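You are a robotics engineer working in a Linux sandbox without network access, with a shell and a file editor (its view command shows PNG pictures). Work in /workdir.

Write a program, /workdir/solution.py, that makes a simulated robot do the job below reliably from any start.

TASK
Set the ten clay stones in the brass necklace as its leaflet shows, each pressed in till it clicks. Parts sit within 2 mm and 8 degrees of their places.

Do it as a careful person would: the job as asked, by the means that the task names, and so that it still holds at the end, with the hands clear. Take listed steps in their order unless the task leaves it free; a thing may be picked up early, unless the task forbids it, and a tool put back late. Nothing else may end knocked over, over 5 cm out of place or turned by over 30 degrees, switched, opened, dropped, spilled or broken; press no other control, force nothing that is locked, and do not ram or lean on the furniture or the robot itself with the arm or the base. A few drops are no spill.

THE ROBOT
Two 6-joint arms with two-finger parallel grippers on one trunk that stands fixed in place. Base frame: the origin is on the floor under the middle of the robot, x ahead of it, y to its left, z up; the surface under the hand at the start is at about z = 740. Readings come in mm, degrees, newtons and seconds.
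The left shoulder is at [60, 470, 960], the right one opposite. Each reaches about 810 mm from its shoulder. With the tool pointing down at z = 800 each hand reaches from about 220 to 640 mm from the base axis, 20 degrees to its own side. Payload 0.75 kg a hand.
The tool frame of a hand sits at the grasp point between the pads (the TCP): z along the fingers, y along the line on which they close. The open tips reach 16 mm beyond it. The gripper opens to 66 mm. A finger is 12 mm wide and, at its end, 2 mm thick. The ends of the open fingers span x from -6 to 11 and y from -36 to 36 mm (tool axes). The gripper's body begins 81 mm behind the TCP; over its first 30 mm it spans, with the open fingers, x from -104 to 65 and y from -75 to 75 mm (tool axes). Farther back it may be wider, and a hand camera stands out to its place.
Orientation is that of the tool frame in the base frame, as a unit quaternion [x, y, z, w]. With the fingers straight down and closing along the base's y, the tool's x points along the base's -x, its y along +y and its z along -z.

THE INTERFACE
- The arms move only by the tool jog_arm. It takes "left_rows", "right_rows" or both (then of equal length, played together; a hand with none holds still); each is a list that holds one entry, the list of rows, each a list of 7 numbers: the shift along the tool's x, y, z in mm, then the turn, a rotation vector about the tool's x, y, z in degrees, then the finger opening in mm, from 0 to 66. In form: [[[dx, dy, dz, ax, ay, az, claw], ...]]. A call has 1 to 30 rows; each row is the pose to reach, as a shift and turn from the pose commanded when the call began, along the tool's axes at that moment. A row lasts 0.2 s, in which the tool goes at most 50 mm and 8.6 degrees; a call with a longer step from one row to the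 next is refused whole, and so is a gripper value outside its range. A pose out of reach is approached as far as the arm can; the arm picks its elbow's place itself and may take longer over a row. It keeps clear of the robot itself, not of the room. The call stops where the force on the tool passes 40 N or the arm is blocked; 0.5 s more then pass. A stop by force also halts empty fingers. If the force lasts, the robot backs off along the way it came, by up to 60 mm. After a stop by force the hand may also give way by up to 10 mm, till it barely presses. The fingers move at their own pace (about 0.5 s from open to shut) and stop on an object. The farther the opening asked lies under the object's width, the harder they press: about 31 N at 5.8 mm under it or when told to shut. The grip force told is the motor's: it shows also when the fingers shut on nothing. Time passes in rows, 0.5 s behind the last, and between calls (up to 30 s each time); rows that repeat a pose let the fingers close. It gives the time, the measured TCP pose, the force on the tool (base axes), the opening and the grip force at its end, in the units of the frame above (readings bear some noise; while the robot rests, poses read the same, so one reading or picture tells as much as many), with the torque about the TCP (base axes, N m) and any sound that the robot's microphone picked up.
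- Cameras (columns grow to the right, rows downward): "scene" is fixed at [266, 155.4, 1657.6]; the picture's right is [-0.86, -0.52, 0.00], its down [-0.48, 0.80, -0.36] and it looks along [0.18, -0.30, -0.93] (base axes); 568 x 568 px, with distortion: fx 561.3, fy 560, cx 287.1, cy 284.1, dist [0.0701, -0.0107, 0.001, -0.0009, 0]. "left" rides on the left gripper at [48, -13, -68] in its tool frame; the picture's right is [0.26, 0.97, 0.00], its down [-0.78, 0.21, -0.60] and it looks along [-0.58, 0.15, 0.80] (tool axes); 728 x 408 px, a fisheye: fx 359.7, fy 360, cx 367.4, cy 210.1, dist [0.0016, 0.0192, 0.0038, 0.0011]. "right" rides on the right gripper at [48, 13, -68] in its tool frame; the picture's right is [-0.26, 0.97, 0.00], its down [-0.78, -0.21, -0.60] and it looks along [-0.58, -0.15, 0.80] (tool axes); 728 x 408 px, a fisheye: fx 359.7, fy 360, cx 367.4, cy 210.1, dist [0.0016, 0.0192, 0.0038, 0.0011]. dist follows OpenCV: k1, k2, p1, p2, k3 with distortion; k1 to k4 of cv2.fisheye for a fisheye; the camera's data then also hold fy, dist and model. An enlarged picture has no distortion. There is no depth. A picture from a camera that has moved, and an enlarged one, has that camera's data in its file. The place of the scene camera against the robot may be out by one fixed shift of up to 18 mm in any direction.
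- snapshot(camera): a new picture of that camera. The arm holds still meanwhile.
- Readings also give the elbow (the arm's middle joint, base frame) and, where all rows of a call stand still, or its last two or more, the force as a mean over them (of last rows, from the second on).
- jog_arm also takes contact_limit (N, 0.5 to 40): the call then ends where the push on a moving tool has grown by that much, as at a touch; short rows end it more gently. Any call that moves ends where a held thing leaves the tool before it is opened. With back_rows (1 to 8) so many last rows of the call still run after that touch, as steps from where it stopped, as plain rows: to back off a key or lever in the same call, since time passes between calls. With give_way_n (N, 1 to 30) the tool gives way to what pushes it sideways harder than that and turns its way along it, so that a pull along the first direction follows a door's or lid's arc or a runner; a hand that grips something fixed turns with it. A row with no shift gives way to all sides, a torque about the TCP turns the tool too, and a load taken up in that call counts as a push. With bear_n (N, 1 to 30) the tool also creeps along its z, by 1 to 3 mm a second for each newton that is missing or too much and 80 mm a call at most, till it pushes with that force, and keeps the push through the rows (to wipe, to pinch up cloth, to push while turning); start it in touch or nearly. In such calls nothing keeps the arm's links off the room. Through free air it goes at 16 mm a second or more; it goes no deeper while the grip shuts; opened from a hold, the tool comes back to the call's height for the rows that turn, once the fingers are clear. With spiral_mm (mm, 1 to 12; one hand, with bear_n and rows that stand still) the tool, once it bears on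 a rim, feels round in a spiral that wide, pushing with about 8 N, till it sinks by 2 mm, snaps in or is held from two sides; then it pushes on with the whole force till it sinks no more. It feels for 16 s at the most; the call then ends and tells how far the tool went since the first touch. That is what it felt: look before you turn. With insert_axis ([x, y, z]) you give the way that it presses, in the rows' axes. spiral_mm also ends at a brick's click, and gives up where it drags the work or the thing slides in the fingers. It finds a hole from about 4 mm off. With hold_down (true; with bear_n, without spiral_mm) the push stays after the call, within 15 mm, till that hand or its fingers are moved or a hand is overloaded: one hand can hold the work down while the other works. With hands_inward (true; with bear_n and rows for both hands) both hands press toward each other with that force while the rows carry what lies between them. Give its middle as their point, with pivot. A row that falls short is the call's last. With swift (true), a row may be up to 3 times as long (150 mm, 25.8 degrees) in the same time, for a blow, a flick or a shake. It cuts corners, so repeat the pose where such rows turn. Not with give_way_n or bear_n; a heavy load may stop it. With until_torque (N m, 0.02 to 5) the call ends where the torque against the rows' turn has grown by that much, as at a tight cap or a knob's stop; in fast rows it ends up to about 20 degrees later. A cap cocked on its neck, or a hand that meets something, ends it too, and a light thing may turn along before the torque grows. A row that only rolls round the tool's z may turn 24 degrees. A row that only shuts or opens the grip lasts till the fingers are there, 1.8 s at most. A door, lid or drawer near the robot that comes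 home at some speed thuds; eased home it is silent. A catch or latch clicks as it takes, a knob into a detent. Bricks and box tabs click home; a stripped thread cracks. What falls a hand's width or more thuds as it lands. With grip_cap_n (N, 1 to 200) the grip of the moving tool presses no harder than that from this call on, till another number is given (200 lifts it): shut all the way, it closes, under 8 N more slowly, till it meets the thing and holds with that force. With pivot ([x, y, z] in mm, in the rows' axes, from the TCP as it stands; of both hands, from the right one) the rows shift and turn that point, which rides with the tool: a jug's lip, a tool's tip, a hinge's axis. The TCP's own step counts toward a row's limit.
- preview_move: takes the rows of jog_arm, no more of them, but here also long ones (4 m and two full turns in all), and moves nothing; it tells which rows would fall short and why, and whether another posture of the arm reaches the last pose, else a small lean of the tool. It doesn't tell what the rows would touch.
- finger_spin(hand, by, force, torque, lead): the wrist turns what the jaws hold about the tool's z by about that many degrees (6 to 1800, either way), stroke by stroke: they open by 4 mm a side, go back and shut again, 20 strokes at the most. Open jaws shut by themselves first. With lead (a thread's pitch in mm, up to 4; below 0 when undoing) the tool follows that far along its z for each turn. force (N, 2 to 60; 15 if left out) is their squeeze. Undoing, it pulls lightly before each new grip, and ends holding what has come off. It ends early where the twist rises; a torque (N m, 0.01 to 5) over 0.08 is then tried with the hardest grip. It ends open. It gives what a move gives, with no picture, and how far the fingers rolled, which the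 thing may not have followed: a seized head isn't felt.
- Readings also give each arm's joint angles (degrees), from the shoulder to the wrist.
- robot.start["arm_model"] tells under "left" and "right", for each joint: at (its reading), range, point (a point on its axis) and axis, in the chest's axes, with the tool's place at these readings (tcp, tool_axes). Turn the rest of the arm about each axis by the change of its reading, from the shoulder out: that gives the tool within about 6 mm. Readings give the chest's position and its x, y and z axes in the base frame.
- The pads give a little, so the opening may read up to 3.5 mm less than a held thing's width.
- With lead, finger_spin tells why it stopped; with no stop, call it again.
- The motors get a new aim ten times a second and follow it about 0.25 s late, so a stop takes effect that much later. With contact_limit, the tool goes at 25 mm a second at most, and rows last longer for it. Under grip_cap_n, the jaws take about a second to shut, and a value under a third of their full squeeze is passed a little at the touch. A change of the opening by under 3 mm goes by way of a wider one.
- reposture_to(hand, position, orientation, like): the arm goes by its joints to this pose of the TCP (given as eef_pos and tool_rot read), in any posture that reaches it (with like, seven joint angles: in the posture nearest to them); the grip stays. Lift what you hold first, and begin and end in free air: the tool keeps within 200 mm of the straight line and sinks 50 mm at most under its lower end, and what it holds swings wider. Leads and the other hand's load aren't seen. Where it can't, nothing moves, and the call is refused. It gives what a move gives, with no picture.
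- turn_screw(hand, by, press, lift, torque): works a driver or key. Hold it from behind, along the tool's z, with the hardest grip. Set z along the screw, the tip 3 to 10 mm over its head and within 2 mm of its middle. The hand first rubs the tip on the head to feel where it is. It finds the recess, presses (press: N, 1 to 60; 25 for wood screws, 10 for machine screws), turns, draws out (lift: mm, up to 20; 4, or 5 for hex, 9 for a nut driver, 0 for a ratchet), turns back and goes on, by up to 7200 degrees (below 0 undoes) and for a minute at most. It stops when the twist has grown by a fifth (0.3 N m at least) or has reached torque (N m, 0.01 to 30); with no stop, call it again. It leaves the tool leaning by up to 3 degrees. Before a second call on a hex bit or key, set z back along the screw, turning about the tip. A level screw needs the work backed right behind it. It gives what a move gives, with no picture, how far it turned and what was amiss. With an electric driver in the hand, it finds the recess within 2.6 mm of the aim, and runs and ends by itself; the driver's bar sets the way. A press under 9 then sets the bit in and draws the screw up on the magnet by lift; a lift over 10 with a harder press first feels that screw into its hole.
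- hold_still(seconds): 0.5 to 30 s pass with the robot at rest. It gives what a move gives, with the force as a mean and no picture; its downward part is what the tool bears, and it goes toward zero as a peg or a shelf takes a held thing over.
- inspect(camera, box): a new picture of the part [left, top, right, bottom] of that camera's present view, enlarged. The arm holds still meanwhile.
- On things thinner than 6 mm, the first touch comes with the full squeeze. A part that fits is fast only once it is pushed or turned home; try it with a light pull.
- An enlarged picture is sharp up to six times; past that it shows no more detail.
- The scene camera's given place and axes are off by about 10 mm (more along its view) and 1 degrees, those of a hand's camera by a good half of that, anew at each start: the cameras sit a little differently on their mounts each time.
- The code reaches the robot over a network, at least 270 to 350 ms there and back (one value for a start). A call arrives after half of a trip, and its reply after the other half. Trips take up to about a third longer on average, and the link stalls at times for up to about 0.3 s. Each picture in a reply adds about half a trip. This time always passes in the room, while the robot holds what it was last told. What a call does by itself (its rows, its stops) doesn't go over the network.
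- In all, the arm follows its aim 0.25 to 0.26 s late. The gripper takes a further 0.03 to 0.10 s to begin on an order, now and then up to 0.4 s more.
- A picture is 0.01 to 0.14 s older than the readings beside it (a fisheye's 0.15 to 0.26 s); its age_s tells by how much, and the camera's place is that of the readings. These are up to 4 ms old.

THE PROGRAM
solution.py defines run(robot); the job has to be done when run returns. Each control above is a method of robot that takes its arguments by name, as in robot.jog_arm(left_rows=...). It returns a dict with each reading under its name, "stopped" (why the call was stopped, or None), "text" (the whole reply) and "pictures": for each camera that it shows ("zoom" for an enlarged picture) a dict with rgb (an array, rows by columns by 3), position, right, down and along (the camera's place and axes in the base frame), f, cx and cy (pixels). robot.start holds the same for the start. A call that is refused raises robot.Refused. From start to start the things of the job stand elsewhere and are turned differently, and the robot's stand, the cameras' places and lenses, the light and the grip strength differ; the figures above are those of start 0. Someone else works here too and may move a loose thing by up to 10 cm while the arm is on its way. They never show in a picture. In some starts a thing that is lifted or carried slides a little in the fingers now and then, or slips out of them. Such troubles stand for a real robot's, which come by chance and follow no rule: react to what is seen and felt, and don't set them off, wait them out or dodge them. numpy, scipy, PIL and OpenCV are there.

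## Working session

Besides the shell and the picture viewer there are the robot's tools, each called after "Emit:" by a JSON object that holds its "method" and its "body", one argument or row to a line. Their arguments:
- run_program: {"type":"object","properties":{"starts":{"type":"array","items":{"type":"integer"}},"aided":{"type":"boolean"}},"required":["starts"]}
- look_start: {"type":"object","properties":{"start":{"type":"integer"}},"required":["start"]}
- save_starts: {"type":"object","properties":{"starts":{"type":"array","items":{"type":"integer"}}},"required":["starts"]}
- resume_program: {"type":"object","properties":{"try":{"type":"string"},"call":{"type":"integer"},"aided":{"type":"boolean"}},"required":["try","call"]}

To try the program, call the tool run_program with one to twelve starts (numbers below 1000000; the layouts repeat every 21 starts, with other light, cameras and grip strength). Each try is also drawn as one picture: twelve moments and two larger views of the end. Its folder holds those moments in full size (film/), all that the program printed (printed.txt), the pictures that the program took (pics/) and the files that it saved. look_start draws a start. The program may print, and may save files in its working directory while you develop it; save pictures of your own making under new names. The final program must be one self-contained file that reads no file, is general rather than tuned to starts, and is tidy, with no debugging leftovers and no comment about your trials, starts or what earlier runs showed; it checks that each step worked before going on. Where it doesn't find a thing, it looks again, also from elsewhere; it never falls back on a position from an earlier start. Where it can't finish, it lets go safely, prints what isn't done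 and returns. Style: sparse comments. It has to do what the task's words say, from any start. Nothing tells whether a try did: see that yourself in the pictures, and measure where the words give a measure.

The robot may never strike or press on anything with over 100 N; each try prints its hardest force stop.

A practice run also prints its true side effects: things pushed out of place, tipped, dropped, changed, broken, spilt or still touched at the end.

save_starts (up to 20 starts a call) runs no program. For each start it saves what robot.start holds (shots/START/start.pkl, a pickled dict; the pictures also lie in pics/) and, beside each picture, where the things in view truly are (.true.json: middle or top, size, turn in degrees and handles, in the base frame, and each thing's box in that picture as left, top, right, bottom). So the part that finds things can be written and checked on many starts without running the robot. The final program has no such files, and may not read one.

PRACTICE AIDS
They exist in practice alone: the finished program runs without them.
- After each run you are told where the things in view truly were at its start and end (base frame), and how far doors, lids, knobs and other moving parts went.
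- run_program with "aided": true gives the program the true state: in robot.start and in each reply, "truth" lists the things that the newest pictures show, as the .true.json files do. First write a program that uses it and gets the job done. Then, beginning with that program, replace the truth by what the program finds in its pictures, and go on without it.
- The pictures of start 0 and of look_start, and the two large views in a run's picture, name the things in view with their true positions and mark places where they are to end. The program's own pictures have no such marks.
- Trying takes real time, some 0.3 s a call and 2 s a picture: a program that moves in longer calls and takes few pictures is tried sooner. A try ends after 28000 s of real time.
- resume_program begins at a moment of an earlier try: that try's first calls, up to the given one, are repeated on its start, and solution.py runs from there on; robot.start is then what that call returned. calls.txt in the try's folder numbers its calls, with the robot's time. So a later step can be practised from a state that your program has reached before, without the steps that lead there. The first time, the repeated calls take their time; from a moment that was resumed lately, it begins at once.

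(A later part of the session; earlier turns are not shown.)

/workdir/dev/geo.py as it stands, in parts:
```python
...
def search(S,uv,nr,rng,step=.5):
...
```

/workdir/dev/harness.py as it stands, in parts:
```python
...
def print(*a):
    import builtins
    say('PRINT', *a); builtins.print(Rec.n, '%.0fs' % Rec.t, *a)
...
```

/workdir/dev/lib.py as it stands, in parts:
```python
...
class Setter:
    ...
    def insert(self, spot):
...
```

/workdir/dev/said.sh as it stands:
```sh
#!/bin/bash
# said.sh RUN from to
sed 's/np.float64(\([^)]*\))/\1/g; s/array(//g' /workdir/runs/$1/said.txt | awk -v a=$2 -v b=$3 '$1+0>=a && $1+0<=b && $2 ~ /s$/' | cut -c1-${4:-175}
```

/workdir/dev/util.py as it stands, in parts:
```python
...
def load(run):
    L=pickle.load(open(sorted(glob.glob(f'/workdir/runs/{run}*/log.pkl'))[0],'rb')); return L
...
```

Emit:
{"method": "run_program", "body": {
  "starts": [50,51,52,54,57,58,59,60,61,64,65,67]
}}

```text
start 50: the program ran to its end; ended at 458 s after 323 calls; force stops 0; side effects: none; picture: runs/020_start50/film.png
truly, at the start (base frame, mm): large daisy stone middle [352.0, -229.0, 745.0], turned -42.0 degrees; small daisy stone middle [442.0, 133.0, 745.0], turned -22.0 degrees; small daisy stone middle [466.0, -222.0, 745.0], turned 99.0 degrees; square pink stone middle [243.0, -150.0, 745.0], turned -161.0 degrees; square pink stone middle [279.0, -200.0, 745.0], turned -112.0 degrees; oval teal stone middle [299.0, 139.0, 745.0], turned -78.0 degrees; oval teal stone middle [262.0, -312.0, 745.0], turned -75.0 degrees; round yellow stone middle [239.0, 44.0, 745.0], turned 116.0 degrees; round yellow stone middle [581.0, -239.0, 745.0], turned 104.0 degrees; purple teardrop stone middle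 [351.0, 124.0, 745.0], turned -82.0 degrees; brass necklace middle [394.0, -40.0, 753.0], turned -90.0 degrees; setting pad middle [395.0, -40.0, 745.0], turned -90.0 degrees; brass piston middle [335.0, 305.0, 748.0], turned -90.0 degrees; die disc middle [425.0, 300.0, 757.0], turned -90.0 degrees; necklace leaflet middle [693.0, 29.0, 873.0], turned -84.0 degrees; die rest middle [425.0, 300.0, 747.0], turned -90.0 degrees
truly, at the end (base frame, mm): large daisy stone middle [352.0, -40.0, 757.0], turned -45.0 degrees; small daisy stone middle [365.0, -4.0, 757.0], turned -90.0 degrees; small daisy stone middle [365.0, -75.0, 757.0], turned 126.0 degrees; square pink stone middle [386.0, -101.0, 757.0], turned -90.0 degrees; square pink stone middle [386.0, 21.0, 757.0], turned 90.0 degrees; oval teal stone middle [415.0, 32.0, 757.0], turned -88.0 degrees; oval teal stone middle [416.0, -112.0, 757.0], turned -91.0 degrees; round yellow stone middle [442.0, 34.0, 757.0], turned -118.0 degrees; round yellow stone middle [443.0, -113.0, 757.0], turned -4.0 degrees; purple teardrop stone middle [311.0, -40.0, 757.0], turned -89.0 degrees; extruder nozzle middle [365.0, 360.0, 749.0], turned -90.0 degrees; brass piston middle [335.0, 305.0, 748.0], turned -90.0 degrees; extruder stand middle [425.0, 485.0, 765.0], turned -90.0 degrees; die disc middle [425.0, 300.0, 757.0], turned -90.0 degrees; die rest middle [425.0, 300.0, 747.0], turned -90.0 degrees; extruder barrel middle [495.0, 355.0, 783.0], turned -90.0 degrees
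323 458s All ten stones are set.

start 51: the program ran to its end; ended at 436 s after 302 calls; force stops 0; side effects: none; picture: runs/020_start51/film.png
truly, at the start (base frame, mm): large daisy stone middle [453.0, -193.0, 745.0], turned -169.0 degrees; small daisy stone middle [401.0, 194.0, 745.0], turned 42.0 degrees; small daisy stone middle [309.0, -255.0, 745.0], turned 50.0 degrees; square pink stone middle [317.0, 117.0, 745.0], turned 91.0 degrees; square pink stone middle [612.0, -282.0, 745.0], turned -176.0 degrees; oval teal stone middle [478.0, 225.0, 745.0], turned -63.0 degrees; oval teal stone middle [543.0, -188.0, 745.0], turned 12.0 degrees; round yellow stone middle [512.0, 182.0, 745.0], turned -15.0 degrees; round yellow stone middle [503.0, -253.0, 745.0], turned -165.0 degrees; purple teardrop stone middle [460.0, 154.0, 745.0], turned 65.0 degrees; brass necklace middle [444.0, -40.0, 753.0], turned -90.0 degrees; setting pad middle [445.0, -40.0, 745.0], turned -90.0 degrees; brass piston middle [385.0, 305.0, 748.0], turned -90.0 degrees; die disc middle [475.0, 300.0, 757.0], turned -90.0 degrees; die rest middle [475.0, 300.0, 747.0], turned -90.0 degrees; necklace leaflet middle [732.0, 0.0, 873.0], turned -85.0 degrees
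truly, at the end (base frame, mm): large daisy stone middle [401.0, -39.0, 757.0], turned -138.0 degrees; small daisy stone middle [415.0, -4.0, 757.0], turned 52.0 degrees; small daisy stone middle [413.0, -75.0, 757.0], turned 52.0 degrees; square pink stone middle [438.0, 21.0, 757.0], turned 0.0 degrees; square pink stone middle [434.0, -101.0, 757.0], turned 177.0 degrees; oval teal stone middle [467.0, 31.0, 757.0], turned -94.0 degrees; oval teal stone middle [462.0, -113.0, 757.0], turned -91.0 degrees; round yellow stone middle [494.0, 31.0, 757.0], turned 19.0 degrees; round yellow stone middle [489.0, -115.0, 757.0], turned -166.0 degrees; purple teardrop stone middle [360.0, -38.0, 757.0], turned -93.0 degrees; extruder nozzle middle [415.0, 360.0, 749.0], turned -90.0 degrees; brass piston middle [385.0, 305.0, 748.0], turned -90.0 degrees; extruder stand middle [475.0, 485.0, 765.0], turned -90.0 degrees; die disc middle [475.0, 300.0, 757.0], turned -90.0 degrees; die rest middle [475.0, 300.0, 747.0], turned -90.0 degrees; extruder barrel middle [545.0, 355.0, 783.0], turned -90.0 degrees
302 436s All ten stones are set.

start 52: the program ran to its end; ended at 475 s after 317 calls; force stops 0; side effects: none; picture: runs/020_start52/film.png
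truly, at the start (base frame, mm): large daisy stone middle [307.0, -249.0, 745.0], turned -66.0 degrees; small daisy stone middle [601.0, 136.0, 745.0], turned -129.0 degrees; small daisy stone middle [465.0, -249.0, 745.0], turned -43.0 degrees; square pink stone middle [288.0, -104.0, 745.0], turned -106.0 degrees; square pink stone middle [403.0, -263.0, 745.0], turned -87.0 degrees; oval teal stone middle [431.0, 64.0, 745.0], turned -90.0 degrees; oval teal stone middle [311.0, 61.0, 745.0], turned -59.0 degrees; round yellow stone middle [493.0, 134.0, 745.0], turned 15.0 degrees; round yellow stone middle [600.0, -155.0, 745.0], turned 112.0 degrees; purple teardrop stone middle [576.0, 69.0, 745.0], turned 177.0 degrees; brass necklace middle [444.0, -90.0, 753.0], turned -90.0 degrees; setting pad middle [445.0, -90.0, 745.0], turned -90.0 degrees; brass piston middle [385.0, 255.0, 748.0], turned -90.0 degrees; die disc middle [475.0, 250.0, 757.0], turned -90.0 degrees; die rest middle [475.0, 250.0, 747.0], turned -90.0 degrees; extruder nozzle middle [415.0, 310.0, 749.0], turned -90.0 degrees
truly, at the end (base frame, mm): large daisy stone middle [400.0, -89.0, 757.0], turned -45.0 degrees; small daisy stone middle [413.0, -53.0, 757.0], turned -162.0 degrees; small daisy stone middle [413.0, -124.0, 757.0], turned -20.0 degrees; square pink stone middle [435.0, -28.0, 757.0], turned 0.0 degrees; square pink stone middle [434.0, -150.0, 757.0], turned -90.0 degrees; oval teal stone middle [464.0, -17.0, 757.0], turned -90.0 degrees; oval teal stone middle [463.0, -161.0, 757.0], turned -90.0 degrees; round yellow stone middle [491.0, -16.0, 757.0], turned -29.0 degrees; round yellow stone middle [490.0, -162.0, 757.0], turned 72.0 degrees; purple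 teardrop stone middle [359.0, -89.0, 757.0], turned -90.0 degrees; extruder nozzle middle [415.0, 310.0, 749.0], turned -90.0 degrees; extruder stand middle [475.0, 435.0, 765.0], turned -90.0 degrees; brass piston middle [385.0, 255.0, 748.0], turned -90.0 degrees; die disc middle [475.0, 250.0, 757.0], turned -90.0 degrees; die rest middle [475.0, 250.0, 747.0], turned -90.0 degrees; extruder barrel middle [545.0, 305.0, 783.0], turned -90.0 degrees
317 474s All ten stones are set.

start 54: the program ran to its end; ended at 529 s after 362 calls; force stops 0; side effects: none; picture: runs/020_start54/film.png
truly, at the start (base frame, mm): large daisy stone middle [283.0, -315.0, 745.0], turned 58.0 degrees; small daisy stone middle [314.0, 237.0, 745.0], turned 130.0 degrees; small daisy stone middle [335.0, 171.0, 745.0], turned 177.0 degrees; square pink stone middle [303.0, 114.0, 745.0], turned -117.0 degrees; square pink stone middle [329.0, -206.0, 745.0], turned 52.0 degrees; oval teal stone middle [392.0, 106.0, 745.0], turned -84.0 degrees; oval teal stone middle [444.0, -212.0, 745.0], turned -110.0 degrees; round yellow stone middle [486.0, 201.0, 745.0], turned -117.0 degrees; round yellow stone middle [531.0, -295.0, 745.0], turned 172.0 degrees; purple teardrop stone middle [541.0, 141.0, 745.0], turned 96.0 degrees; brass necklace middle [394.0, -40.0, 753.0], turned -90.0 degrees; setting pad middle [395.0, -40.0, 745.0], turned -90.0 degrees; brass piston middle [335.0, 305.0, 748.0], turned -90.0 degrees; die disc middle [425.0, 300.0, 757.0], turned -90.0 degrees; die rest middle [425.0, 300.0, 747.0], turned -90.0 degrees; necklace leaflet middle [699.0, -128.0, 873.0], turned -91.0 degrees
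truly, at the end (base frame, mm): large daisy stone middle [349.0, -43.0, 757.0], turned 91.0 degrees; small daisy stone middle [362.0, -79.0, 757.0], turned -18.0 degrees; small daisy stone middle [362.0, -8.0, 757.0], turned 130.0 degrees; square pink stone middle [383.0, 18.0, 757.0], turned -179.0 degrees; square pink stone middle [384.0, -104.0, 757.0], turned 90.0 degrees; oval teal stone middle [412.0, 29.0, 757.0], turned -89.0 degrees; oval teal stone middle [413.0, -115.0, 757.0], turned -89.0 degrees; round yellow stone middle [439.0, 31.0, 757.0], turned -141.0 degrees; round yellow stone middle [440.0, -116.0, 757.0], turned 64.0 degrees; purple teardrop stone middle [308.0, -44.0, 757.0], turned -90.0 degrees; extruder nozzle middle [365.0, 360.0, 749.0], turned -90.0 degrees; brass piston middle [335.0, 305.0, 748.0], turned -90.0 degrees; extruder stand middle [425.0, 485.0, 765.0], turned -90.0 degrees; die disc middle [425.0, 300.0, 757.0], turned -90.0 degrees; die rest middle [425.0, 300.0, 747.0], turned -90.0 degrees; extruder barrel middle [495.0, 355.0, 783.0], turned -90.0 degrees
332 480s Trying again: the purple teardrop stone did not click.
362 529s All ten stones are set.

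start 57: the program ran to its end; ended at 423 s after 292 calls; force stops 0; side effects: none; picture: runs/020_start57/film.png
truly, at the start (base frame, mm): large daisy stone middle [507.0, -306.0, 745.0], turned -62.0 degrees; small daisy stone middle [368.0, 159.0, 745.0], turned 93.0 degrees; small daisy stone middle [256.0, -250.0, 745.0], turned -8.0 degrees; square pink stone middle [208.0, -75.0, 745.0], turned 170.0 degrees; square pink stone middle [364.0, -252.0, 745.0], turned -44.0 degrees; oval teal stone middle [482.0, 238.0, 745.0], turned 103.0 degrees; oval teal stone middle [321.0, -213.0, 745.0], turned -79.0 degrees; round yellow stone middle [389.0, 104.0, 745.0], turned -7.0 degrees; round yellow stone middle [465.0, -196.0, 745.0], turned 19.0 degrees; purple teardrop stone middle [470.0, 136.0, 745.0], turned 161.0 degrees; brass necklace middle [394.0, -40.0, 753.0], turned -90.0 degrees; setting pad middle [395.0, -40.0, 745.0], turned -90.0 degrees; necklace leaflet middle [664.0, -4.0, 873.0], turned -100.0 degrees; brass piston middle [335.0, 305.0, 748.0], turned -90.0 degrees; die disc middle [425.0, 300.0, 757.0], turned -90.0 degrees; die rest middle [425.0, 300.0, 747.0], turned -90.0 degrees
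truly, at the end (base frame, mm): large daisy stone middle [351.0, -41.0, 757.0], turned -135.0 degrees; small daisy stone middle [364.0, -5.0, 757.0], turned 54.0 degrees; small daisy stone middle [364.0, -76.0, 757.0], turned 55.0 degrees; square pink stone middle [385.0, 21.0, 757.0], turned 90.0 degrees; square pink stone middle [386.0, -101.0, 757.0], turned 0.0 degrees; oval teal stone middle [414.0, 32.0, 757.0], turned 90.0 degrees; oval teal stone middle [415.0, -112.0, 757.0], turned -90.0 degrees; round yellow stone middle [441.0, 33.0, 757.0], turned 21.0 degrees; round yellow stone middle [442.0, -113.0, 757.0], turned 10.0 degrees; purple teardrop stone middle [310.0, -41.0, 757.0], turned -90.0 degrees; extruder nozzle middle [365.0, 360.0, 749.0], turned -90.0 degrees; brass piston middle [335.0, 305.0, 748.0], turned -90.0 degrees; extruder stand middle [425.0, 485.0, 765.0], turned -90.0 degrees; die disc middle [425.0, 300.0, 757.0], turned -90.0 degrees; die rest middle [425.0, 300.0, 747.0], turned -90.0 degrees; extruder barrel middle [495.0, 355.0, 783.0], turned -90.0 degrees
264 380s Trying again: the purple teardrop stone is not where it was.
292 423s All ten stones are set.

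start 58: the program ran to its end; ended at 480 s after 316 calls; force stops 0; side effects: none; picture: runs/020_start58/film.png
truly, at the start (base frame, mm): large daisy stone middle [429.0, -350.0, 745.0], turned -111.0 degrees; small daisy stone middle [359.0, 158.0, 745.0], turned -112.0 degrees; small daisy stone middle [320.0, -295.0, 745.0], turned -64.0 degrees; square pink stone middle [274.0, 249.0, 745.0], turned 109.0 degrees; square pink stone middle [514.0, -213.0, 745.0], turned 18.0 degrees; oval teal stone middle [523.0, 164.0, 745.0], turned -90.0 degrees; oval teal stone middle [243.0, -61.0, 745.0], turned 143.0 degrees; round yellow stone middle [408.0, 141.0, 745.0], turned -132.0 degrees; round yellow stone middle [513.0, -296.0, 745.0], turned 51.0 degrees; purple teardrop stone middle [245.0, 141.0, 745.0], turned -162.0 degrees; brass necklace middle [394.0, -40.0, 753.0], turned -90.0 degrees; setting pad middle [395.0, -40.0, 745.0], turned -90.0 degrees; brass piston middle [335.0, 305.0, 748.0], turned -90.0 degrees; die disc middle [425.0, 300.0, 757.0], turned -90.0 degrees; necklace leaflet middle [685.0, -46.0, 873.0], turned -90.0 degrees; die rest middle [425.0, 300.0, 747.0], turned -90.0 degrees
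truly, at the end (base frame, mm): large daisy stone middle [350.0, -38.0, 757.0], turned -91.0 degrees; small daisy stone middle [363.0, -3.0, 757.0], turned -161.0 degrees; small daisy stone middle [363.0, -74.0, 757.0], turned -18.0 degrees; square pink stone middle [385.0, 22.0, 757.0], turned -1.0 degrees; square pink stone middle [384.0, -99.0, 757.0], turned -1.0 degrees; oval teal stone middle [415.0, 33.0, 757.0], turned -92.0 degrees; oval teal stone middle [413.0, -111.0, 757.0], turned 89.0 degrees; round yellow stone middle [441.0, 34.0, 757.0], turned -133.0 degrees; round yellow stone middle [440.0, -112.0, 757.0], turned -57.0 degrees; purple teardrop stone middle [309.0, -38.0, 757.0], turned -90.0 degrees; extruder nozzle middle [365.0, 360.0, 749.0], turned -90.0 degrees; brass piston middle [335.0, 305.0, 748.0], turned -90.0 degrees; extruder stand middle [425.0, 485.0, 765.0], turned -90.0 degrees; die disc middle [425.0, 300.0, 757.0], turned -90.0 degrees; die rest middle [425.0, 300.0, 747.0], turned -90.0 degrees; extruder barrel middle [495.0, 355.0, 783.0], turned -90.0 degrees
316 480s All ten stones are set.

start 59: the program ran to its end; ended at 453 s after 299 calls; force stops 0; side effects: none; picture: runs/020_start59/film.png
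truly, at the start (base frame, mm): large daisy stone middle [477.0, -188.0, 745.0], turned -156.0 degrees; small daisy stone middle [376.0, 104.0, 745.0], turned 65.0 degrees; small daisy stone middle [558.0, -198.0, 745.0], turned -65.0 degrees; square pink stone middle [377.0, 197.0, 745.0], turned 89.0 degrees; square pink stone middle [297.0, -35.0, 745.0], turned -92.0 degrees; oval teal stone middle [314.0, 149.0, 745.0], turned 116.0 degrees; oval teal stone middle [285.0, -139.0, 745.0], turned -150.0 degrees; round yellow stone middle [431.0, 112.0, 745.0], turned 29.0 degrees; round yellow stone middle [283.0, -243.0, 745.0], turned -80.0 degrees; purple teardrop stone middle [518.0, 165.0, 745.0], turned -30.0 degrees; brass necklace middle [444.0, -40.0, 753.0], turned -90.0 degrees; setting pad middle [445.0, -40.0, 745.0], turned -90.0 degrees; brass piston middle [385.0, 305.0, 748.0], turned -90.0 degrees
truly, at the end (base frame, mm): large daisy stone middle [401.0, -43.0, 757.0], turned -132.0 degrees; small daisy stone middle [413.0, -7.0, 757.0], turned -16.0 degrees; small daisy stone middle [415.0, -78.0, 757.0], turned -16.0 degrees; square pink stone middle [434.0, 19.0, 757.0], turned -88.0 degrees; square pink stone middle [438.0, -103.0, 757.0], turned -88.0 degrees; oval teal stone middle [462.0, 31.0, 757.0], turned -85.0 degrees; oval teal stone middle [467.0, -113.0, 757.0], turned 92.0 degrees; round yellow stone middle [489.0, 33.0, 757.0], turned 102.0 degrees; round yellow stone middle [494.0, -113.0, 757.0], turned 21.0 degrees; purple teardrop stone middle [360.0, -44.0, 757.0], turned -86.0 degrees; extruder nozzle middle [415.0, 360.0, 749.0], turned -90.0 degrees; brass piston middle [385.0, 305.0, 748.0], turned -90.0 degrees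; extruder stand middle [475.0, 485.0, 765.0], turned -90.0 degrees; die disc middle [475.0, 300.0, 757.0], turned -90.0 degrees; die rest middle [475.0, 300.0, 747.0], turned -90.0 degrees; extruder barrel middle [545.0, 355.0, 783.0], turned -90.0 degrees
299 453s All ten stones are set.

start 60: the program ran to its end; ended at 493 s after 336 calls; force stops 0; side effects: none; picture: runs/020_start60/film.png
truly, at the start (base frame, mm): large daisy stone middle [405.0, 89.0, 745.0], turned 134.0 degrees; small daisy stone middle [281.0, 66.0, 745.0], turned 9.0 degrees; small daisy stone middle [285.0, -163.0, 745.0], turned -104.0 degrees; square pink stone middle [494.0, 60.0, 745.0], turned 170.0 degrees; square pink stone middle [399.0, -383.0, 745.0], turned 15.0 degrees; oval teal stone middle [337.0, 86.0, 745.0], turned -76.0 degrees; oval teal stone middle [473.0, -234.0, 745.0], turned 54.0 degrees; round yellow stone middle [565.0, 87.0, 745.0], turned 55.0 degrees; round yellow stone middle [416.0, -277.0, 745.0], turned 78.0 degrees; purple teardrop stone middle [290.0, 1.0, 745.0], turned 16.0 degrees; brass necklace middle [444.0, -90.0, 753.0], turned -90.0 degrees; setting pad middle [445.0, -90.0, 745.0], turned -90.0 degrees; brass piston middle [385.0, 255.0, 748.0], turned -90.0 degrees; die disc middle [475.0, 250.0, 757.0], turned -90.0 degrees; die rest middle [475.0, 250.0, 747.0], turned -90.0 degrees; extruder nozzle middle [415.0, 310.0, 749.0], turned -90.0 degrees
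truly, at the end (base frame, mm): large daisy stone middle [402.0, -90.0, 757.0], turned -179.0 degrees; small daisy stone middle [415.0, -54.0, 757.0], turned -16.0 degrees; small daisy stone middle [415.0, -125.0, 757.0], turned -90.0 degrees; square pink stone middle [436.0, -29.0, 757.0], turned 91.0 degrees; square pink stone middle [437.0, -150.0, 757.0], turned 1.0 degrees; oval teal stone middle [465.0, -17.0, 757.0], turned -87.0 degrees; oval teal stone middle [467.0, -161.0, 757.0], turned 90.0 degrees; round yellow stone middle [492.0, -16.0, 757.0], turned 95.0 degrees; round yellow stone middle [494.0, -162.0, 757.0], turned 79.0 degrees; purple teardrop stone middle [361.0, -90.0, 757.0], turned -89.0 degrees; extruder nozzle middle [415.0, 310.0, 749.0], turned -90.0 degrees; extruder stand middle [475.0, 435.0, 765.0], turned -90.0 degrees; brass piston middle [385.0, 255.0, 748.0], turned -90.0 degrees; die disc middle [475.0, 250.0, 757.0], turned -90.0 degrees; die rest middle [475.0, 250.0, 747.0], turned -90.0 degrees; extruder barrel middle [545.0, 305.0, 783.0], turned -90.0 degrees
336 493s All ten stones are set.

start 61: the program ran to its end; ended at 420 s after 277 calls; force stops 0; side effects: none; picture: runs/020_start61/film.png
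truly, at the start (base frame, mm): large daisy stone middle [410.0, -344.0, 745.0], turned 24.0 degrees; small daisy stone middle [298.0, 261.0, 745.0], turned -120.0 degrees; small daisy stone middle [469.0, -325.0, 745.0], turned -80.0 degrees; square pink stone middle [455.0, 118.0, 745.0], turned 177.0 degrees; square pink stone middle [229.0, -148.0, 745.0], turned 119.0 degrees; oval teal stone middle [226.0, -33.0, 745.0], turned -175.0 degrees; oval teal stone middle [322.0, -232.0, 745.0], turned 131.0 degrees; round yellow stone middle [271.0, 159.0, 745.0], turned 131.0 degrees; round yellow stone middle [491.0, -222.0, 745.0], turned -65.0 degrees; purple teardrop stone middle [377.0, 171.0, 745.0], turned -49.0 degrees; brass necklace middle [394.0, -40.0, 753.0], turned -90.0 degrees; setting pad middle [395.0, -40.0, 745.0], turned -90.0 degrees; brass piston middle [335.0, 305.0, 748.0], turned -90.0 degrees; die disc middle [425.0, 300.0, 757.0], turned -90.0 degrees; die rest middle [425.0, 300.0, 747.0], turned -90.0 degrees; necklace leaflet middle [707.0, -81.0, 873.0], turned -102.0 degrees
truly, at the end (base frame, mm): large daisy stone middle [350.0, -40.0, 757.0], turned 44.0 degrees; small daisy stone middle [363.0, -5.0, 757.0], turned 127.0 degrees; small daisy stone middle [364.0, -76.0, 757.0], turned -18.0 degrees; square pink stone middle [385.0, 21.0, 757.0], turned 91.0 degrees; square pink stone middle [385.0, -101.0, 757.0], turned -180.0 degrees; oval teal stone middle [414.0, 32.0, 757.0], turned 91.0 degrees; oval teal stone middle [415.0, -112.0, 757.0], turned 89.0 degrees; round yellow stone middle [441.0, 33.0, 757.0], turned 23.0 degrees; round yellow stone middle [442.0, -113.0, 757.0], turned -97.0 degrees; purple teardrop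 stone middle [310.0, -41.0, 757.0], turned -90.0 degrees; extruder nozzle middle [365.0, 360.0, 749.0], turned -90.0 degrees; brass piston middle [335.0, 305.0, 748.0], turned -90.0 degrees; extruder stand middle [425.0, 485.0, 765.0], turned -90.0 degrees; die disc middle [425.0, 300.0, 757.0], turned -90.0 degrees; die rest middle [425.0, 300.0, 747.0], turned -90.0 degrees; extruder barrel middle [495.0, 355.0, 783.0], turned -90.0 degrees
277 420s All ten stones are set.

start 64: the program ran to its end; ended at 462 s after 309 calls; force stops 0; side effects: none; picture: runs/020_start64/film.png
truly, at the start (base frame, mm): large daisy stone middle [362.0, -195.0, 745.0], turned 20.0 degrees; small daisy stone middle [535.0, 226.0, 745.0], turned -152.0 degrees; small daisy stone middle [309.0, -326.0, 745.0], turned 62.0 degrees; square pink stone middle [243.0, 15.0, 745.0], turned -124.0 degrees; square pink stone middle [308.0, -212.0, 745.0], turned -99.0 degrees; oval teal stone middle [498.0, 117.0, 745.0], turned -30.0 degrees; oval teal stone middle [512.0, -187.0, 745.0], turned 52.0 degrees; round yellow stone middle [385.0, 225.0, 745.0], turned -81.0 degrees; round yellow stone middle [484.0, -240.0, 745.0], turned -11.0 degrees; purple teardrop stone middle [321.0, -258.0, 745.0], turned -179.0 degrees; brass necklace middle [394.0, -40.0, 753.0], turned -90.0 degrees; setting pad middle [395.0, -40.0, 745.0], turned -90.0 degrees; brass piston middle [335.0, 305.0, 748.0], turned -90.0 degrees; die disc middle [425.0, 300.0, 757.0], turned -90.0 degrees; die rest middle [425.0, 300.0, 747.0], turned -90.0 degrees
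truly, at the end (base frame, mm): large daisy stone middle [350.0, -40.0, 757.0], turned 46.0 degrees; small daisy stone middle [363.0, -4.0, 757.0], turned -90.0 degrees; small daisy stone middle [363.0, -76.0, 757.0], turned 127.0 degrees; square pink stone middle [384.0, 21.0, 757.0], turned -179.0 degrees; square pink stone middle [385.0, -101.0, 757.0], turned -90.0 degrees; oval teal stone middle [413.0, 32.0, 757.0], turned 89.0 degrees; oval teal stone middle [414.0, -112.0, 757.0], turned -89.0 degrees; round yellow stone middle [440.0, 33.0, 757.0], turned 154.0 degrees; round yellow stone middle [441.0, -113.0, 757.0], turned -36.0 degrees; purple teardrop stone middle [309.0, -40.0, 757.0], turned -90.0 degrees; extruder nozzle middle [365.0, 360.0, 749.0], turned -90.0 degrees; brass piston middle [335.0, 305.0, 748.0], turned -90.0 degrees; extruder stand middle [425.0, 485.0, 765.0], turned -90.0 degrees; die disc middle [425.0, 300.0, 757.0], turned -90.0 degrees; die rest middle [425.0, 300.0, 747.0], turned -90.0 degrees; extruder barrel middle [495.0, 355.0, 783.0], turned -90.0 degrees
205 316s Trying again: the teal oval stone lies askew on its setting.
309 462s All ten stones are set.

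start 65: the program ran to its end; ended at 446 s after 286 calls; force stops 0; side effects: none; picture: runs/020_start65/film.png
truly, at the start (base frame, mm): large daisy stone middle [292.0, -241.0, 745.0], turned 2.0 degrees; small daisy stone middle [547.0, 143.0, 745.0], turned -67.0 degrees; small daisy stone middle [287.0, 18.0, 745.0], turned 41.0 degrees; square pink stone middle [625.0, -73.0, 745.0], turned -65.0 degrees; square pink stone middle [468.0, -267.0, 745.0], turned -178.0 degrees; oval teal stone middle [281.0, -28.0, 745.0], turned 166.0 degrees; oval teal stone middle [613.0, -194.0, 745.0], turned -43.0 degrees; round yellow stone middle [500.0, 235.0, 745.0], turned -138.0 degrees; round yellow stone middle [388.0, -264.0, 745.0], turned -32.0 degrees; purple teardrop stone middle [427.0, 212.0, 745.0], turned -3.0 degrees; brass necklace middle [444.0, -40.0, 753.0], turned -90.0 degrees; setting pad middle [445.0, -40.0, 745.0], turned -90.0 degrees; brass piston middle [385.0, 305.0, 748.0], turned -90.0 degrees; die disc middle [475.0, 300.0, 757.0], turned -90.0 degrees; die rest middle [475.0, 300.0, 747.0], turned -90.0 degrees; necklace leaflet middle [757.0, 17.0, 873.0], turned -89.0 degrees
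truly, at the end (base frame, mm): large daisy stone middle [400.0, -39.0, 757.0], turned 44.0 degrees; small daisy stone middle [413.0, -4.0, 757.0], turned -90.0 degrees; small daisy stone middle [412.0, -75.0, 757.0], turned 53.0 degrees; square pink stone middle [435.0, 21.0, 757.0], turned -91.0 degrees; square pink stone middle [433.0, -101.0, 757.0], turned -91.0 degrees; oval teal stone middle [464.0, 32.0, 757.0], turned -95.0 degrees; oval teal stone middle [462.0, -112.0, 757.0], turned -91.0 degrees; round yellow stone middle [491.0, 33.0, 757.0], turned 168.0 degrees; round yellow stone middle [489.0, -114.0, 757.0], turned -68.0 degrees; purple teardrop stone middle [359.0, -39.0, 757.0], turned -92.0 degrees; extruder nozzle middle [415.0, 360.0, 749.0], turned -90.0 degrees; brass piston middle [385.0, 305.0, 748.0], turned -90.0 degrees; extruder stand middle [475.0, 485.0, 765.0], turned -90.0 degrees; die disc middle [475.0, 300.0, 757.0], turned -90.0 degrees; die rest middle [475.0, 300.0, 747.0], turned -90.0 degrees; extruder barrel middle [545.0, 355.0, 783.0], turned -90.0 degrees
286 445s All ten stones are set.

start 67: the program ran to its end; ended at 439 s after 286 calls; force stops 0; side effects: none; picture: runs/020_start67/film.png
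truly, at the start (base frame, mm): large daisy stone middle [483.0, -299.0, 745.0], turned -4.0 degrees; small daisy stone middle [536.0, 183.0, 745.0], turned 90.0 degrees; small daisy stone middle [457.0, -213.0, 745.0], turned -56.0 degrees; square pink stone middle [377.0, 122.0, 745.0], turned 161.0 degrees; square pink stone middle [373.0, -249.0, 745.0], turned 128.0 degrees; oval teal stone middle [428.0, 123.0, 745.0], turned 104.0 degrees; oval teal stone middle [341.0, -194.0, 745.0], turned 179.0 degrees; round yellow stone middle [488.0, 227.0, 745.0], turned -136.0 degrees; round yellow stone middle [535.0, -202.0, 745.0], turned -65.0 degrees; purple teardrop stone middle [614.0, 170.0, 745.0], turned -54.0 degrees; brass necklace middle [494.0, -40.0, 753.0], turned -90.0 degrees; setting pad middle [495.0, -40.0, 745.0], turned -90.0 degrees; brass piston middle [435.0, 305.0, 748.0], turned -90.0 degrees
truly, at the end (base frame, mm): large daisy stone middle [449.0, -40.0, 757.0], turned 1.0 degrees; small daisy stone middle [461.0, -4.0, 757.0], turned 55.0 degrees; small daisy stone middle [462.0, -75.0, 757.0], turned -17.0 degrees; square pink stone middle [483.0, 22.0, 757.0], turned -87.0 degrees; square pink stone middle [484.0, -100.0, 757.0], turned -180.0 degrees; oval teal stone middle [512.0, 33.0, 757.0], turned -89.0 degrees; oval teal stone middle [513.0, -111.0, 757.0], turned -94.0 degrees; round yellow stone middle [539.0, 34.0, 757.0], turned 163.0 degrees; round yellow stone middle [540.0, -112.0, 757.0], turned -74.0 degrees; purple teardrop stone middle [408.0, -40.0, 757.0], turned -89.0 degrees; extruder nozzle middle [465.0, 360.0, 749.0], turned -90.0 degrees; brass piston middle [435.0, 305.0, 748.0], turned -90.0 degrees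; extruder stand middle [525.0, 485.0, 765.0], turned -90.0 degrees; die disc middle [525.0, 300.0, 757.0], turned -90.0 degrees; die rest middle [525.0, 300.0, 747.0], turned -90.0 degrees; extruder barrel middle [595.0, 355.0, 783.0], turned -90.0 degrees
286 438s All ten stones are set.
```

```bash
cd /workdir && ls runs | grep '^020' | tr '\n' ' '; echo; dev/said.sh 020_start54 300 362 220; echo ------; dev/said.sh 020_start64 188 230 220
```

```text
020_start50 020_start51 020_start52 020_start54 020_start57 020_start58 020_start59 020_start60 020_start61 020_start64 020_start65 020_start67 
301 440s pick 120 1.0 [-0.38 -0.02  0.73  0.05 -0.06 -0.01] miss [-1.48  0.74 -1.35  0.14  0.15  0.4 ] h 1.1
303 441s pick 120 1.0 [-0.35  0.01  0.69  0.04 -0.07  0.03] miss [-0.89 -1.51  2.36  0.58  0.22  0.14] h -2.5
305 443s pick 120 1.0 [-0.3  -0.11  0.68  0.04 -0.05  0.01] miss [-0.37 -0.56  2.09  0.56  0.2  -0.19] h -2.1
307 445s pick 120 1.0 [-0.24 -0.22  0.86  0.04 -0.05 -0.04] miss [ 0.09  0.08 -0.47  0.65  0.04 -0.24] h 0.5
308 447s width 21.2 22.999124230475942
312 458s held (63, 0.98, [-0.07,  0.15,  0.31, -0.11,  0.05,  0.53]))
312 458s rel [ 0.2   2.49 24.07  0.41 -0.46  0.84] neck 138 0.9 [ 2.34 -0.56 -0.78 -0.07 -0.16 -0.25]
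314 460s held (63, 0.98, [ 0.01,  0.01, -0.02, -0.1 ,  0.02, -0.06]))
314 460s rel [ 1.26  1.52  7.82  0.   -0.62 -0.17] neck 113 0.85 [-0.03 -0.22 -0.35  0.03 -0.16  0.17]
316 462s held (63, 0.98, [ 0.02,  0.04, -0.08, -0.05, -0.01, -0.05]))
316 462s rel [-1.13  0.97  5.95 -0.09 -0.04  0.11] neck 97 0.87 [-0.15 -0.07 -0.18 -0.01 -0.09  0.17]
318 464s held (63, 0.98, [ 0.01,  0.  , -0.01, -0.09,  0.01, -0.05]))
318 464s rel [ 2.72 -2.31  8.47 -0.28 -0.92  0.55] neck 111 0.83 [ 0.17  0.44 -0.67 -0.07 -0.11 -0.41]
320 466s held (63, 0.98, [ 0.01,  0.03, -0.07, -0.1 ,  0.05,  0.01]))
320 466s rel [ 0.    0.74  7.65  0.17 -0.1  -0.21] neck 109 0.84 [-0.29 -0.08 -0.06  0.01 -0.13 -0.01]
322 468s held (32, 0.97, [ 0.01,  0.07, -0.12,  0.  ,  0.14,  0.07]))
322 468s rel [-0.33 -0.09  2.45 -0.06 -0.04  0.14] neck 96 0.88 [-0.27  0.1  -0.35 -0.03 -0.06  0.  ]
325 471s seated (81, 1.0, [-0.37, -0.2 ,  1.34,  0.33, -0.58, -0.17])) neck 224 0.89 [-0.02  0.32  0.03  0.06 -0.31  0.01]
328 476s press 8 [5.6, -10.8, 19.0] [ 0.64 -1.19  1.81]
329 478s press 5 [6.1, -13.2, 23.5] [ 0.58 -1.07  1.79]
332 480s seated (81, 1.0, [-0.36, -0.25,  1.49,  0.31, -0.66, -0.16])) neck 255 0.89 [ 0.24 -0.03 -0.26  0.08 -0.32 -0.17]
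332 480s PRINT Trying again: the purple teardrop stone did not click.
333 483s hop purple teardrop 9 right cost 0.1 27 0 0 9
337 494s stones [('purpl', 306.1, -44.0, 751.6, -0.5, 0.0)]
339 496s pick 74 1.0 [-0.07 -0.01  0.   -0.    0.   -0.16] miss [-2.24  0.76 -3.78 -0.05 -0.35  0.34] h 3.8
341 498s pick 74 1.0 [-0.09 -0.28  0.07 -0.01 -0.02 -0.09] miss [ 0.11 -1.01  0.47  0.3   0.19 -0.14] h -0.5
342 500s width 21.2 22.99912423047594
343 502s    !! pop None 
344 502s held (71, 0.99, [ 0.37,  0.13, -0.19, -0.21,  1.23,  0.16]))
344 502s rel [ 2.97  1.75 21.14 -0.73  1.03 -0.06] neck 88 0.87 [-1.47 -4.27 -0.85 -0.02 -0.11  0.47]
346 504s held (71, 0.99, [-0.05, -0.  ,  0.06, -0.11,  0.4 ,  0.01]))
346 504s rel [-0.15 -0.33  9.    0.27  0.82 -0.2 ] neck 88 0.91 [-0.64 -0.58 -0.7   0.03 -0.16  0.24]
348 506s held (35, 0.97, [-0.05,  0.02,  0.04, -0.01,  0.41, -0.06]))
348 506s rel [ 0.05  0.27  3.13  0.37  0.77 -0.15] neck 98 0.96 [ 0.14 -0.23 -0.78  0.09 -0.17  0.22]
351 509s seated (76, 1.0, [-0.49, -0.07,  1.19, -0.59,  0.69, -0.35])) neck 251 0.91 [ 0.   -0.03 -0.25  0.3  -0.5   0.17]
354 514s press 8 [1.1, 2.1, 14.7] [0.41 1.34 1.07]
355 515s press 5 [4.6, 6.7, 21.8] [0.54 1.27 0.97]
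358 518s seated (77, 1.0, [-0.44, -0.06,  1.2 , -0.34,  0.55, -0.29])) neck 321 0.93 [-0.05 -0.2  -0.51  0.31 -0.49  0.24]
358 518s SET 9 ['pop']
360 523s necklace right (780, 0.95) [394.81 -46.27   0.11]
360 523s review 0 (190, 0.99, [ 0.04,  0.02,  0.05, -0.43, -0.29,  0.1 ]))
360 523s review 1 (120, 1.0, [ 0.  , -0.13, -0.08,  0.3 ,  0.04, -0.31]))
360 523s review 2 (119, 0.99, [-0.02, -0.12,  0.07,  0.09,  0.22, -0.2 ]))
360 523s review 3 (58, 0.92, [ 0.15,  0.01,  0.06, -0.18,  0.16,  0.54]))
360 523s review 4 (80, 1.0, [-0.  ,  0.06, -0.07,  0.07, -0.02, -0.48]))
360 523s review 5 (65, 1.0, [ 0.02,  0.14, -0.02, -0.01, -0.02,  2.3 ]))
360 523s review 6 (66, 1.0, [-0.13,  0.01, -0.14,  0.01, -0.07,  1.01]))
360 523s review 7 (58, 0.87, [ 0.16,  0.06,  0.15, -0.06, -0.04, -0.  ]))
360 523s review 8 (65, 1.0, [ 0.12,  0.02, -0.06, -0.05, -0.01,  0.  ]))
360 523s review 9 (58, 0.89, [ 0.02, -0.24, -0.01, -0.06, -0.1 ,  0.49]))
362 529s PRINT All ten stones are set.
------
188 293s stones [('teal ', 501.2, 119.3, 739.4, 59.8, 0.0)]
190 295s pick 119 0.99 [0.26 0.16 0.24 0.23 0.07 0.07] miss [-1.74  1.8  -2.33 -0.38  0.07  0.28] h 2.3
192 297s pick 119 0.99 [-0.11 -0.11  0.42  0.22  0.08  0.07] miss [-0.08  0.05  1.32  0.08  0.51 -0.13] h -1.3
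193 299s width 14.3 15.9987411579815
196 307s held (45, 1.0, [-0.17, -0.38,  0.77,  0.07,  0.18,  1.62]))
196 307s rel [ 0.21  2.7  29.56  0.57  0.82  1.69] neck 163 0.94 [ 0.43  0.19 -0.22 -0.07 -0.03 -0.25]
198 308s held None
198 308s rel [ 1.11 -0.99  6.98 -0.62  0.46  0.19] neck 139 0.78 [-0.24 -0.05  0.29 -0.04 -0.08 -0.  ]
200 310s held (33, 0.61, [ 1.11, -0.47, -0.02, -0.15,  0.28,  2.31]))
200 310s rel [ 0.12  0.59  5.57 -0.37  0.78  0.08] neck 154 0.83 [-0.12  0.14  0.15  0.09 -0.12 -0.06]
202 312s held None
202 312s rel [ 0.05  0.29  3.68 -0.44  0.76 -0.45] neck 141 0.77 [ 0.24 -0.27  0.29  0.   -0.08 -0.04]
205 316s seated (120, 1.0, [ 0.4 , -0.14,  2.26,  1.28, -0.25, 16.29])) neck 201 0.94 [ 0.12 -0.65  0.45  0.03 -0.21 -0.19]
205 316s PRINT Trying again: the teal oval stone lies askew on its setting.
206 318s hop teal oval 5 left cost 0.4 180 0 180 5
208 320s stones [('teal ', 417.4, 32.2, 752.9, -165.0, 0.0)]
210 322s pick 71 0.96 [ 0.29 -0.11  0.98 -0.03  0.01  0.9 ] miss [ 0.    0.52 -2.5  -0.17  0.14  0.55] h 2.5
212 324s pick 71 0.97 [ 0.4   0.08  0.9  -0.04  0.    1.08] miss [ 0.38  0.52  0.06 -0.15  0.18  0.37] h -0.1
213 325s width 14.3 15.9987411579815
215 328s held (45, 0.96, [-0.29, -0.35,  0.44,  0.1 ,  0.08,  0.51]))
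215 328s rel [-1.35  2.44 22.85 -0.07  0.26 -1.05] neck 169 0.94 [-0.49  2.24 -0.13 -0.03 -0.04  1.49]
217 330s held (46, 1.0, [ 0.03,  0.02,  0.11, -0.06,  0.04, -0.01]))
217 330s rel [ 1.38 -0.93  6.23 -1.08 -0.53  0.09] neck 144 0.82 [-0.21  1.2  -0.01 -0.01  0.01  0.77]
219 332s held (45, 0.98, [ 0.05,  0.03,  0.16, -0.01,  0.01, -0.1 ]))
219 332s rel [ 0.16 -0.62  5.27 -1.04 -0.23 -0.18] neck 157 0.87 [-0.25  0.68  0.06  0.01 -0.02  0.63]
221 334s held (46, 1.0, [ 0.  ,  0.02,  0.08,  0.07,  0.09, -0.08]))
221 334s rel [-1.09  2.44  5.   -0.27  0.06  0.01] neck 151 0.89 [ 0.05  0.77  0.   -0.02 -0.09  0.42]
223 335s held (22, 1.0, [-0.06, -0.02,  0.04,  0.11,  0.12, -0.24]))
223 335s rel [ 0.52  0.05  3.57 -0.62 -0.1   0.61] neck 139 0.81 [-0.14 -0.3   0.02 -0.04 -0.02 -0.18]
226 339s seated (72, 1.0, [ 0.56,  0.08,  1.79, -0.04, -0.09, -1.47])) neck 190 0.92 [ 0.13 -0.47  0.22 -0.02 -0.17 -0.12]
229 343s    !! snap None 
229 343s press 8 [1.3, -2.0, 11.2] [ 1.17 -1.32  0.98]
230 345s SET 5 ['snap']
230 345s hop yellow round 7 left cost 0.7 315 4 234 7
```

```bash
cd /workdir && sed -i 's/019_/020_/' dev/t50.py && python dev/t50.py; grep -c SLID runs/020*/said.txt; grep -h SHORT runs/020*/said.txt | head -3; grep -h '!!' runs/020*/said.txt | awk '{$1="";$2="";print}' | sort | uniq -c
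```

```text
020_start50 65 large z0.85 p8(Fz-0,dz1.8) SNAP p5(Fz6,dz0.1)
020_start52 135 pink z0.83 p8(Fz-0,dz1.4) p5(Fz5,dz1.2) p5(Fz8,dz1.2) p5(Fz12,dz1.1) p5(Fz15,dz1.2) p5(Fz22,dz1.0) z0.74
020_start54 164 pink z1.46 p8(Fz1,dz1.4) SNAP p5(Fz4,dz0.4)
020_start54 358 purple z1.34 p8(Fz19,dz1.8) p5(Fz24,dz1.8) z1.49 POP z1.19 p8(Fz15,dz1.1) p5(Fz22,dz1.0) z1.20
020_start57 107 small z0.29 p8(Fz2,dz2.3) SNAP p5(Fz8,dz1.1)
020_start57 236 yellow z0.85 p8(Fz11,dz1.0) p5(Fz19,dz0.9) p5(Fz26,dz0.7) z1.06
020_start58 249 yellow z0.83 p8(Fz-1,dz1.7) p5(Fz2,dz1.2) p5(Fz8,dz1.0) p5(Fz15,dz0.9) p5(Fz17,dz0.8) p5(Fz25,dz0.7) z0.86
020_start60 247 yellow z0.70 p8(Fz13,dz1.1) p5(Fz19,dz1.1) p5(Fz26,dz0.9) z1.07
020_start61 228 yellow z1.02 p8(Fz12,dz0.8) p5(Fz17,dz0.6) p5(Fz20,dz0.5) p5(Fz29,dz0.5) z0.88
020_start64 130 pink z1.95 p8(Fz1,dz2.3) SNAP p5(Fz4,dz1.1)
[(('large', 'early'), 1), (('large', 'press'), 11), (('pink', 'early'), 3), (('pink', 'nosnap'), 1), (('pink', 'press'), 20), (('purple', 'early'), 3), (('purple', 'nosnap'), 1), (('purple', 'press'), 8), (('small', 'early'), 3), (('small', 'press'), 21), (('teal', 'early'), 4), (('teal', 'press'), 20), (('yellow', 'early'), 7), (('yellow', 'nosnap'), 4), (('yellow', 'press'), 13)]
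runs/020_start50/said.txt:0
runs/020_start51/said.txt:0
runs/020_start52/said.txt:0
runs/020_start54/said.txt:0
runs/020_start57/said.txt:0
runs/020_start58/said.txt:0
runs/020_start59/said.txt:0
runs/020_start60/said.txt:1
runs/020_start61/said.txt:0
runs/020_start64/said.txt:0
runs/020_start65/said.txt:0
runs/020_start67/said.txt:0
      2   !! pop None
    114   !! snap None
```

```bash
cd /workdir && cat > dev/t53.py <<'E'
import glob,re,numpy as np,collections
np.set_printoptions(suppress=True, linewidth=220, precision=2)
D=collections.defaultdict(list); last=collections.defaultdict(list)
for f in sorted(glob.glob('/workdir/runs/01[5789]_*/said.txt')+glob.glob('/workdir/runs/02*/said.txt')):
    kind=None; seq=[]
    for l in open(f):
        l=re.sub(r'np.float64\(([^)]*)\)',r'\1',l).replace('array(',''); w=l.split()
        if len(w)<3 or not w[0].isdigit(): continue
        if w[2]=='hop': kind=w[3]; seq=[]
        if '!! snap' in l: seq.append(('S',))
        if w[2]=='rel': seq.append(('r',float(re.search(r'\[([^\]]*)\]',l).group(1).split()[2])))
        if w[2]=='seated' and 'None' not in l: seq.append(('z',[float(x) for x in re.search(r'\[([^\]]*)\]',l).group(1).split(',')]))
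        if w[2]=='SET':
            tags=[s[0] for s in seq]
            rz=[s[1] for s in seq if s[0]=='r'][-1:] 
            for i,s in enumerate(seq):
                if s[0]=='z':
                    D[kind,'clicked' if 'S' in tags[:i] else 'loose' if 'S' in tags[i:] else 'silent'].append(s[1][2])
            z0=tags.index('z')
            last['early' if 'S' in tags[:z0] else 'press' if 'S' in tags else 'silent']+=rz
for k in sorted(D): print(k,len(D[k]),np.percentile(D[k],[0,5,50,95,100]))
for k in last: print(k,len(last[k]),np.percentile(last[k],[0,5,25,50,75,95,100]))
E
python dev/t53.py; grep -B8 -A14 '!! pop' runs/020_*/said.txt | grep -v start54 | cut -c1-200
```

```text
('large', 'clicked') 12 [-0.62 -0.56 -0.38  0.04  0.1 ]
('large', 'loose') 52 [0.33 0.46 0.93 1.42 1.53]
('large', 'silent') 4 [-0.52 -0.47 -0.21 -0.11 -0.09]
('pink', 'clicked') 44 [-0.81 -0.2   0.82  1.3   1.69]
('pink', 'loose') 94 [-0.9   1.1   1.83  2.29  2.42]
('pink', 'silent') 4 [-0.16 -0.02  0.78  0.83  0.83]
('purple', 'clicked') 18 [-0.03  0.13  0.91  1.35  1.35]
('purple', 'loose') 46 [0.69 1.05 2.07 2.28 2.45]
('purple', 'silent') 8 [0.78 0.83 1.16 1.24 1.26]
('small', 'clicked') 14 [-0.64 -0.58 -0.15  0.25  0.3 ]
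('small', 'loose') 112 [-0.05  0.23  0.89  1.5   1.66]
('small', 'silent') 2 [0.82 0.82 0.83 0.84 0.84]
('teal', 'clicked') 18 [0.07 0.26 0.67 0.82 0.96]
('teal', 'loose') 108 [0.14 1.23 1.79 2.   2.07]
('teal', 'silent') 6 [0.68 0.69 0.74 0.98 1.03]
('yellow', 'clicked') 76 [-0.77  0.33  1.03  1.39  1.73]
('yellow', 'loose') 72 [0.7  1.41 2.17 2.75 2.94]
('yellow', 'silent') 16 [0.69 0.7  0.87 1.1  1.19]
press 484 [1.57 2.46 2.97 3.37 3.76 4.16 5.49]
early 93 [0.92 1.86 2.59 2.98 3.27 3.94 7.3 ]
silent 18 [2.36 2.58 3.05 3.33 3.83 4.17 4.17]
--
runs/020_start61/said.txt-67 112s held (104, np.float64(0.87), array([-0.71, -0.15,  0.45,  1.26, -0.75, 19.51]))
runs/020_start61/said.txt-67 112s rel [-5.42 -0.93 20.79  1.53  0.3  19.43] neck 190 0.95 [ 0.08  0.07 -0.42  0.07 -0.23  0.07]
runs/020_start61/said.txt-69 114s held (101, np.float64(0.84), array([-0.06,  0.1 ,  0.2 ,  0.08, -0.21,  0.06]))
runs/020_start61/said.txt-69 114s rel [ 0.68 -0.4   8.29  0.83 -1.08  0.77] neck 119 0.83 [-0.01 -0.04 -0.17 -0.01 -0.14 -0.05]
runs/020_start61/said.txt-71 116s held (99, np.float64(0.82), array([-0.05,  0.11,  0.18,  0.17, -0.2 , -0.02]))
runs/020_start61/said.txt-71 116s rel [ 0.6   0.58  7.7   1.07 -1.04  0.03] neck 121 0.86 [ 0.03  0.27  0.01 -0.   -0.11 -0.04]
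runs/020_start61/said.txt-73 118s held (101, np.float64(0.84), array([-0.05,  0.09,  0.16,  0.09, -0.17,  0.01]))
runs/020_start61/said.txt-73 118s rel [-0.22 -0.03  3.15  0.95 -0.76 -0.41] neck 109 0.9 [-0.21 -0.36 -0.24 -0.12 -0.11 -0.16]
runs/020_start61/said.txt:74 119s    !! pop None 
runs/020_start61/said.txt-76 120s seated (105, np.float64(0.88), array([ 0.15,  0.17,  0.89,  0.17, -0.21, -0.36])) neck 232 0.87 [-0.12 -0.34  0.04  0.07 -0.19 -0.07]
runs/020_start61/said.txt-79 125s    !! snap None 
runs/020_start61/said.txt-79 125s press 8 [2.6, 2.4, 16.4] [1.7  1.34 0.81]
runs/020_start61/said.txt-80 126s SET 2 ['pop', 'snap']
runs/020_start61/said.txt-80 126s hop small daisy 1 left cost 0.7 0 8 216 1
runs/020_start61/said.txt-83 134s stones [('small', 301.1, 257.1, 739.8, -31.5, 0.0), ('purpl', 376.9, 162.4, 740.2, 39.3, 0.1)]
runs/020_start61/said.txt-85 136s pick 106 0.88 [ 0.37  0.6  -0.4  -0.06 -0.04  0.17] miss [-1.39 -2.83 -4.13  0.22 -0.11 -0.11] h 3.9
runs/020_start61/said.txt-87 138s pick 106 0.88 [ 0.13  0.57 -0.41 -0.07 -0.05  0.18] miss [-0.5  -0.29  0.17 -0.52  0.43 -0.06] h -0.2
runs/020_start61/said.txt-88 140s width 23.3 24.999048076604282
runs/020_start61/said.txt-91 146s held (106, np.float64(0.88), array([-0.16,  0.02,  0.13, -0.12, -0.21, -0.21]))
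runs/020_start61/said.txt-91 146s rel [-3.85  1.21 22.34  0.57  0.69 -0.07] neck 173 0.76 [-0.16 -0.82  0.48  0.29 -0.06 -0.02]
runs/020_start61/said.txt-93 148s held (107, np.float64(0.89), array([-0.02, -0.01,  0.04, -0.04,  0.  , -0.06]))
runs/020_start61/said.txt-93 148s rel [-1.11 -1.08  8.05 -0.14 -0.09 -0.  ] neck 158 0.82 [ 0.32 -0.03  0.36  0.16 -0.08  0.04]
runs/020_start61/said.txt-95 149s held (108, np.float64(0.9), array([ 0.01, -0.01,  0.01, -0.04, -0.07, -0.06]))
```

```bash
cd /workdir && grep -H '!! .*pop' runs/01[2-9]*/said.txt runs/02*/said.txt | cut -c1-120; grep -H "SET .*pop" runs/01[2-9]*/said.txt runs/02*/said.txt | cut -c1-120; python - <<'E'
import sys; sys.path.insert(0,'dev')
from util import *
L=load('020_start61'); i=0
for n,k,r in L:
    if n in('note','start'): continue
    i+=1
    if 70<=i<=79: print(i,n,round(r['time_s'],1),r.get('heard'),r.get('right_wrist_force'),r.get('left_wrist_force'),r.get('right_gripper_width'), r.get('left_gripper_width'),[len(v[0]) for v in k.values()] if n=='jog_arm' else '')
    if i==74: print(r['text'])
E
```

```text
runs/013_start11/said.txt:294 443s    !! pop None 
runs/013_start11/said.txt:370 550s    !! pop None 
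runs/013_start11/said.txt:396 580s    !! pop None 
runs/013_start12/said.txt:398 593s    !! pop None 
runs/013_start8/said.txt:132 206s    !! pop None 
runs/015_start19/said.txt:289 435s    !! pop None 
runs/015_start32/said.txt:122 196s    !! pop None 
runs/015_start6/said.txt:144 207s    !! pop None 
runs/015_start8/said.txt:289 424s    !! pop None 
runs/017_start37/said.txt:260 396s    !! pop None 
runs/018_start53/said.txt:154 232s    !! pop None 
runs/020_start54/said.txt:343 502s    !! pop None 
runs/020_start61/said.txt:74 119s    !! pop None 
runs/013_start11/said.txt:300 450s SET 9 ['pop', 'snap']
runs/013_start11/said.txt:390 570s SET 6 ['pop', 'snap']
runs/013_start11/said.txt:408 593s SET 7 ['pop', 'snap']
runs/013_start12/said.txt:416 611s SET 7 ['pop', 'snap']
runs/013_start8/said.txt:139 215s SET 4 ['pop', 'snap']
runs/015_start19/said.txt:295 443s SET 9 ['pop', 'snap']
runs/015_start32/said.txt:128 204s SET 3 ['snap', 'pop', 'snap']
runs/015_start6/said.txt:164 228s SET 3 ['snap', 'pop']
runs/015_start8/said.txt:291 426s SET 9 ['snap', 'pop']
runs/017_start37/said.txt:266 403s SET 7 ['pop', 'snap']
runs/018_start53/said.txt:160 239s SET 4 ['snap', 'pop', 'snap']
runs/020_start54/said.txt:358 518s SET 9 ['pop']
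runs/020_start61/said.txt:80 126s SET 2 ['pop', 'snap']
70 jog_arm 115.7 None [-1.6, -3.1, 3.3] [-0.8, 0.1, 0.4] 23.5 62.2 [2]Traceback (most recent call last):
  File "<stdin>", line 7, in <module>
KeyError: 'time_s'
```

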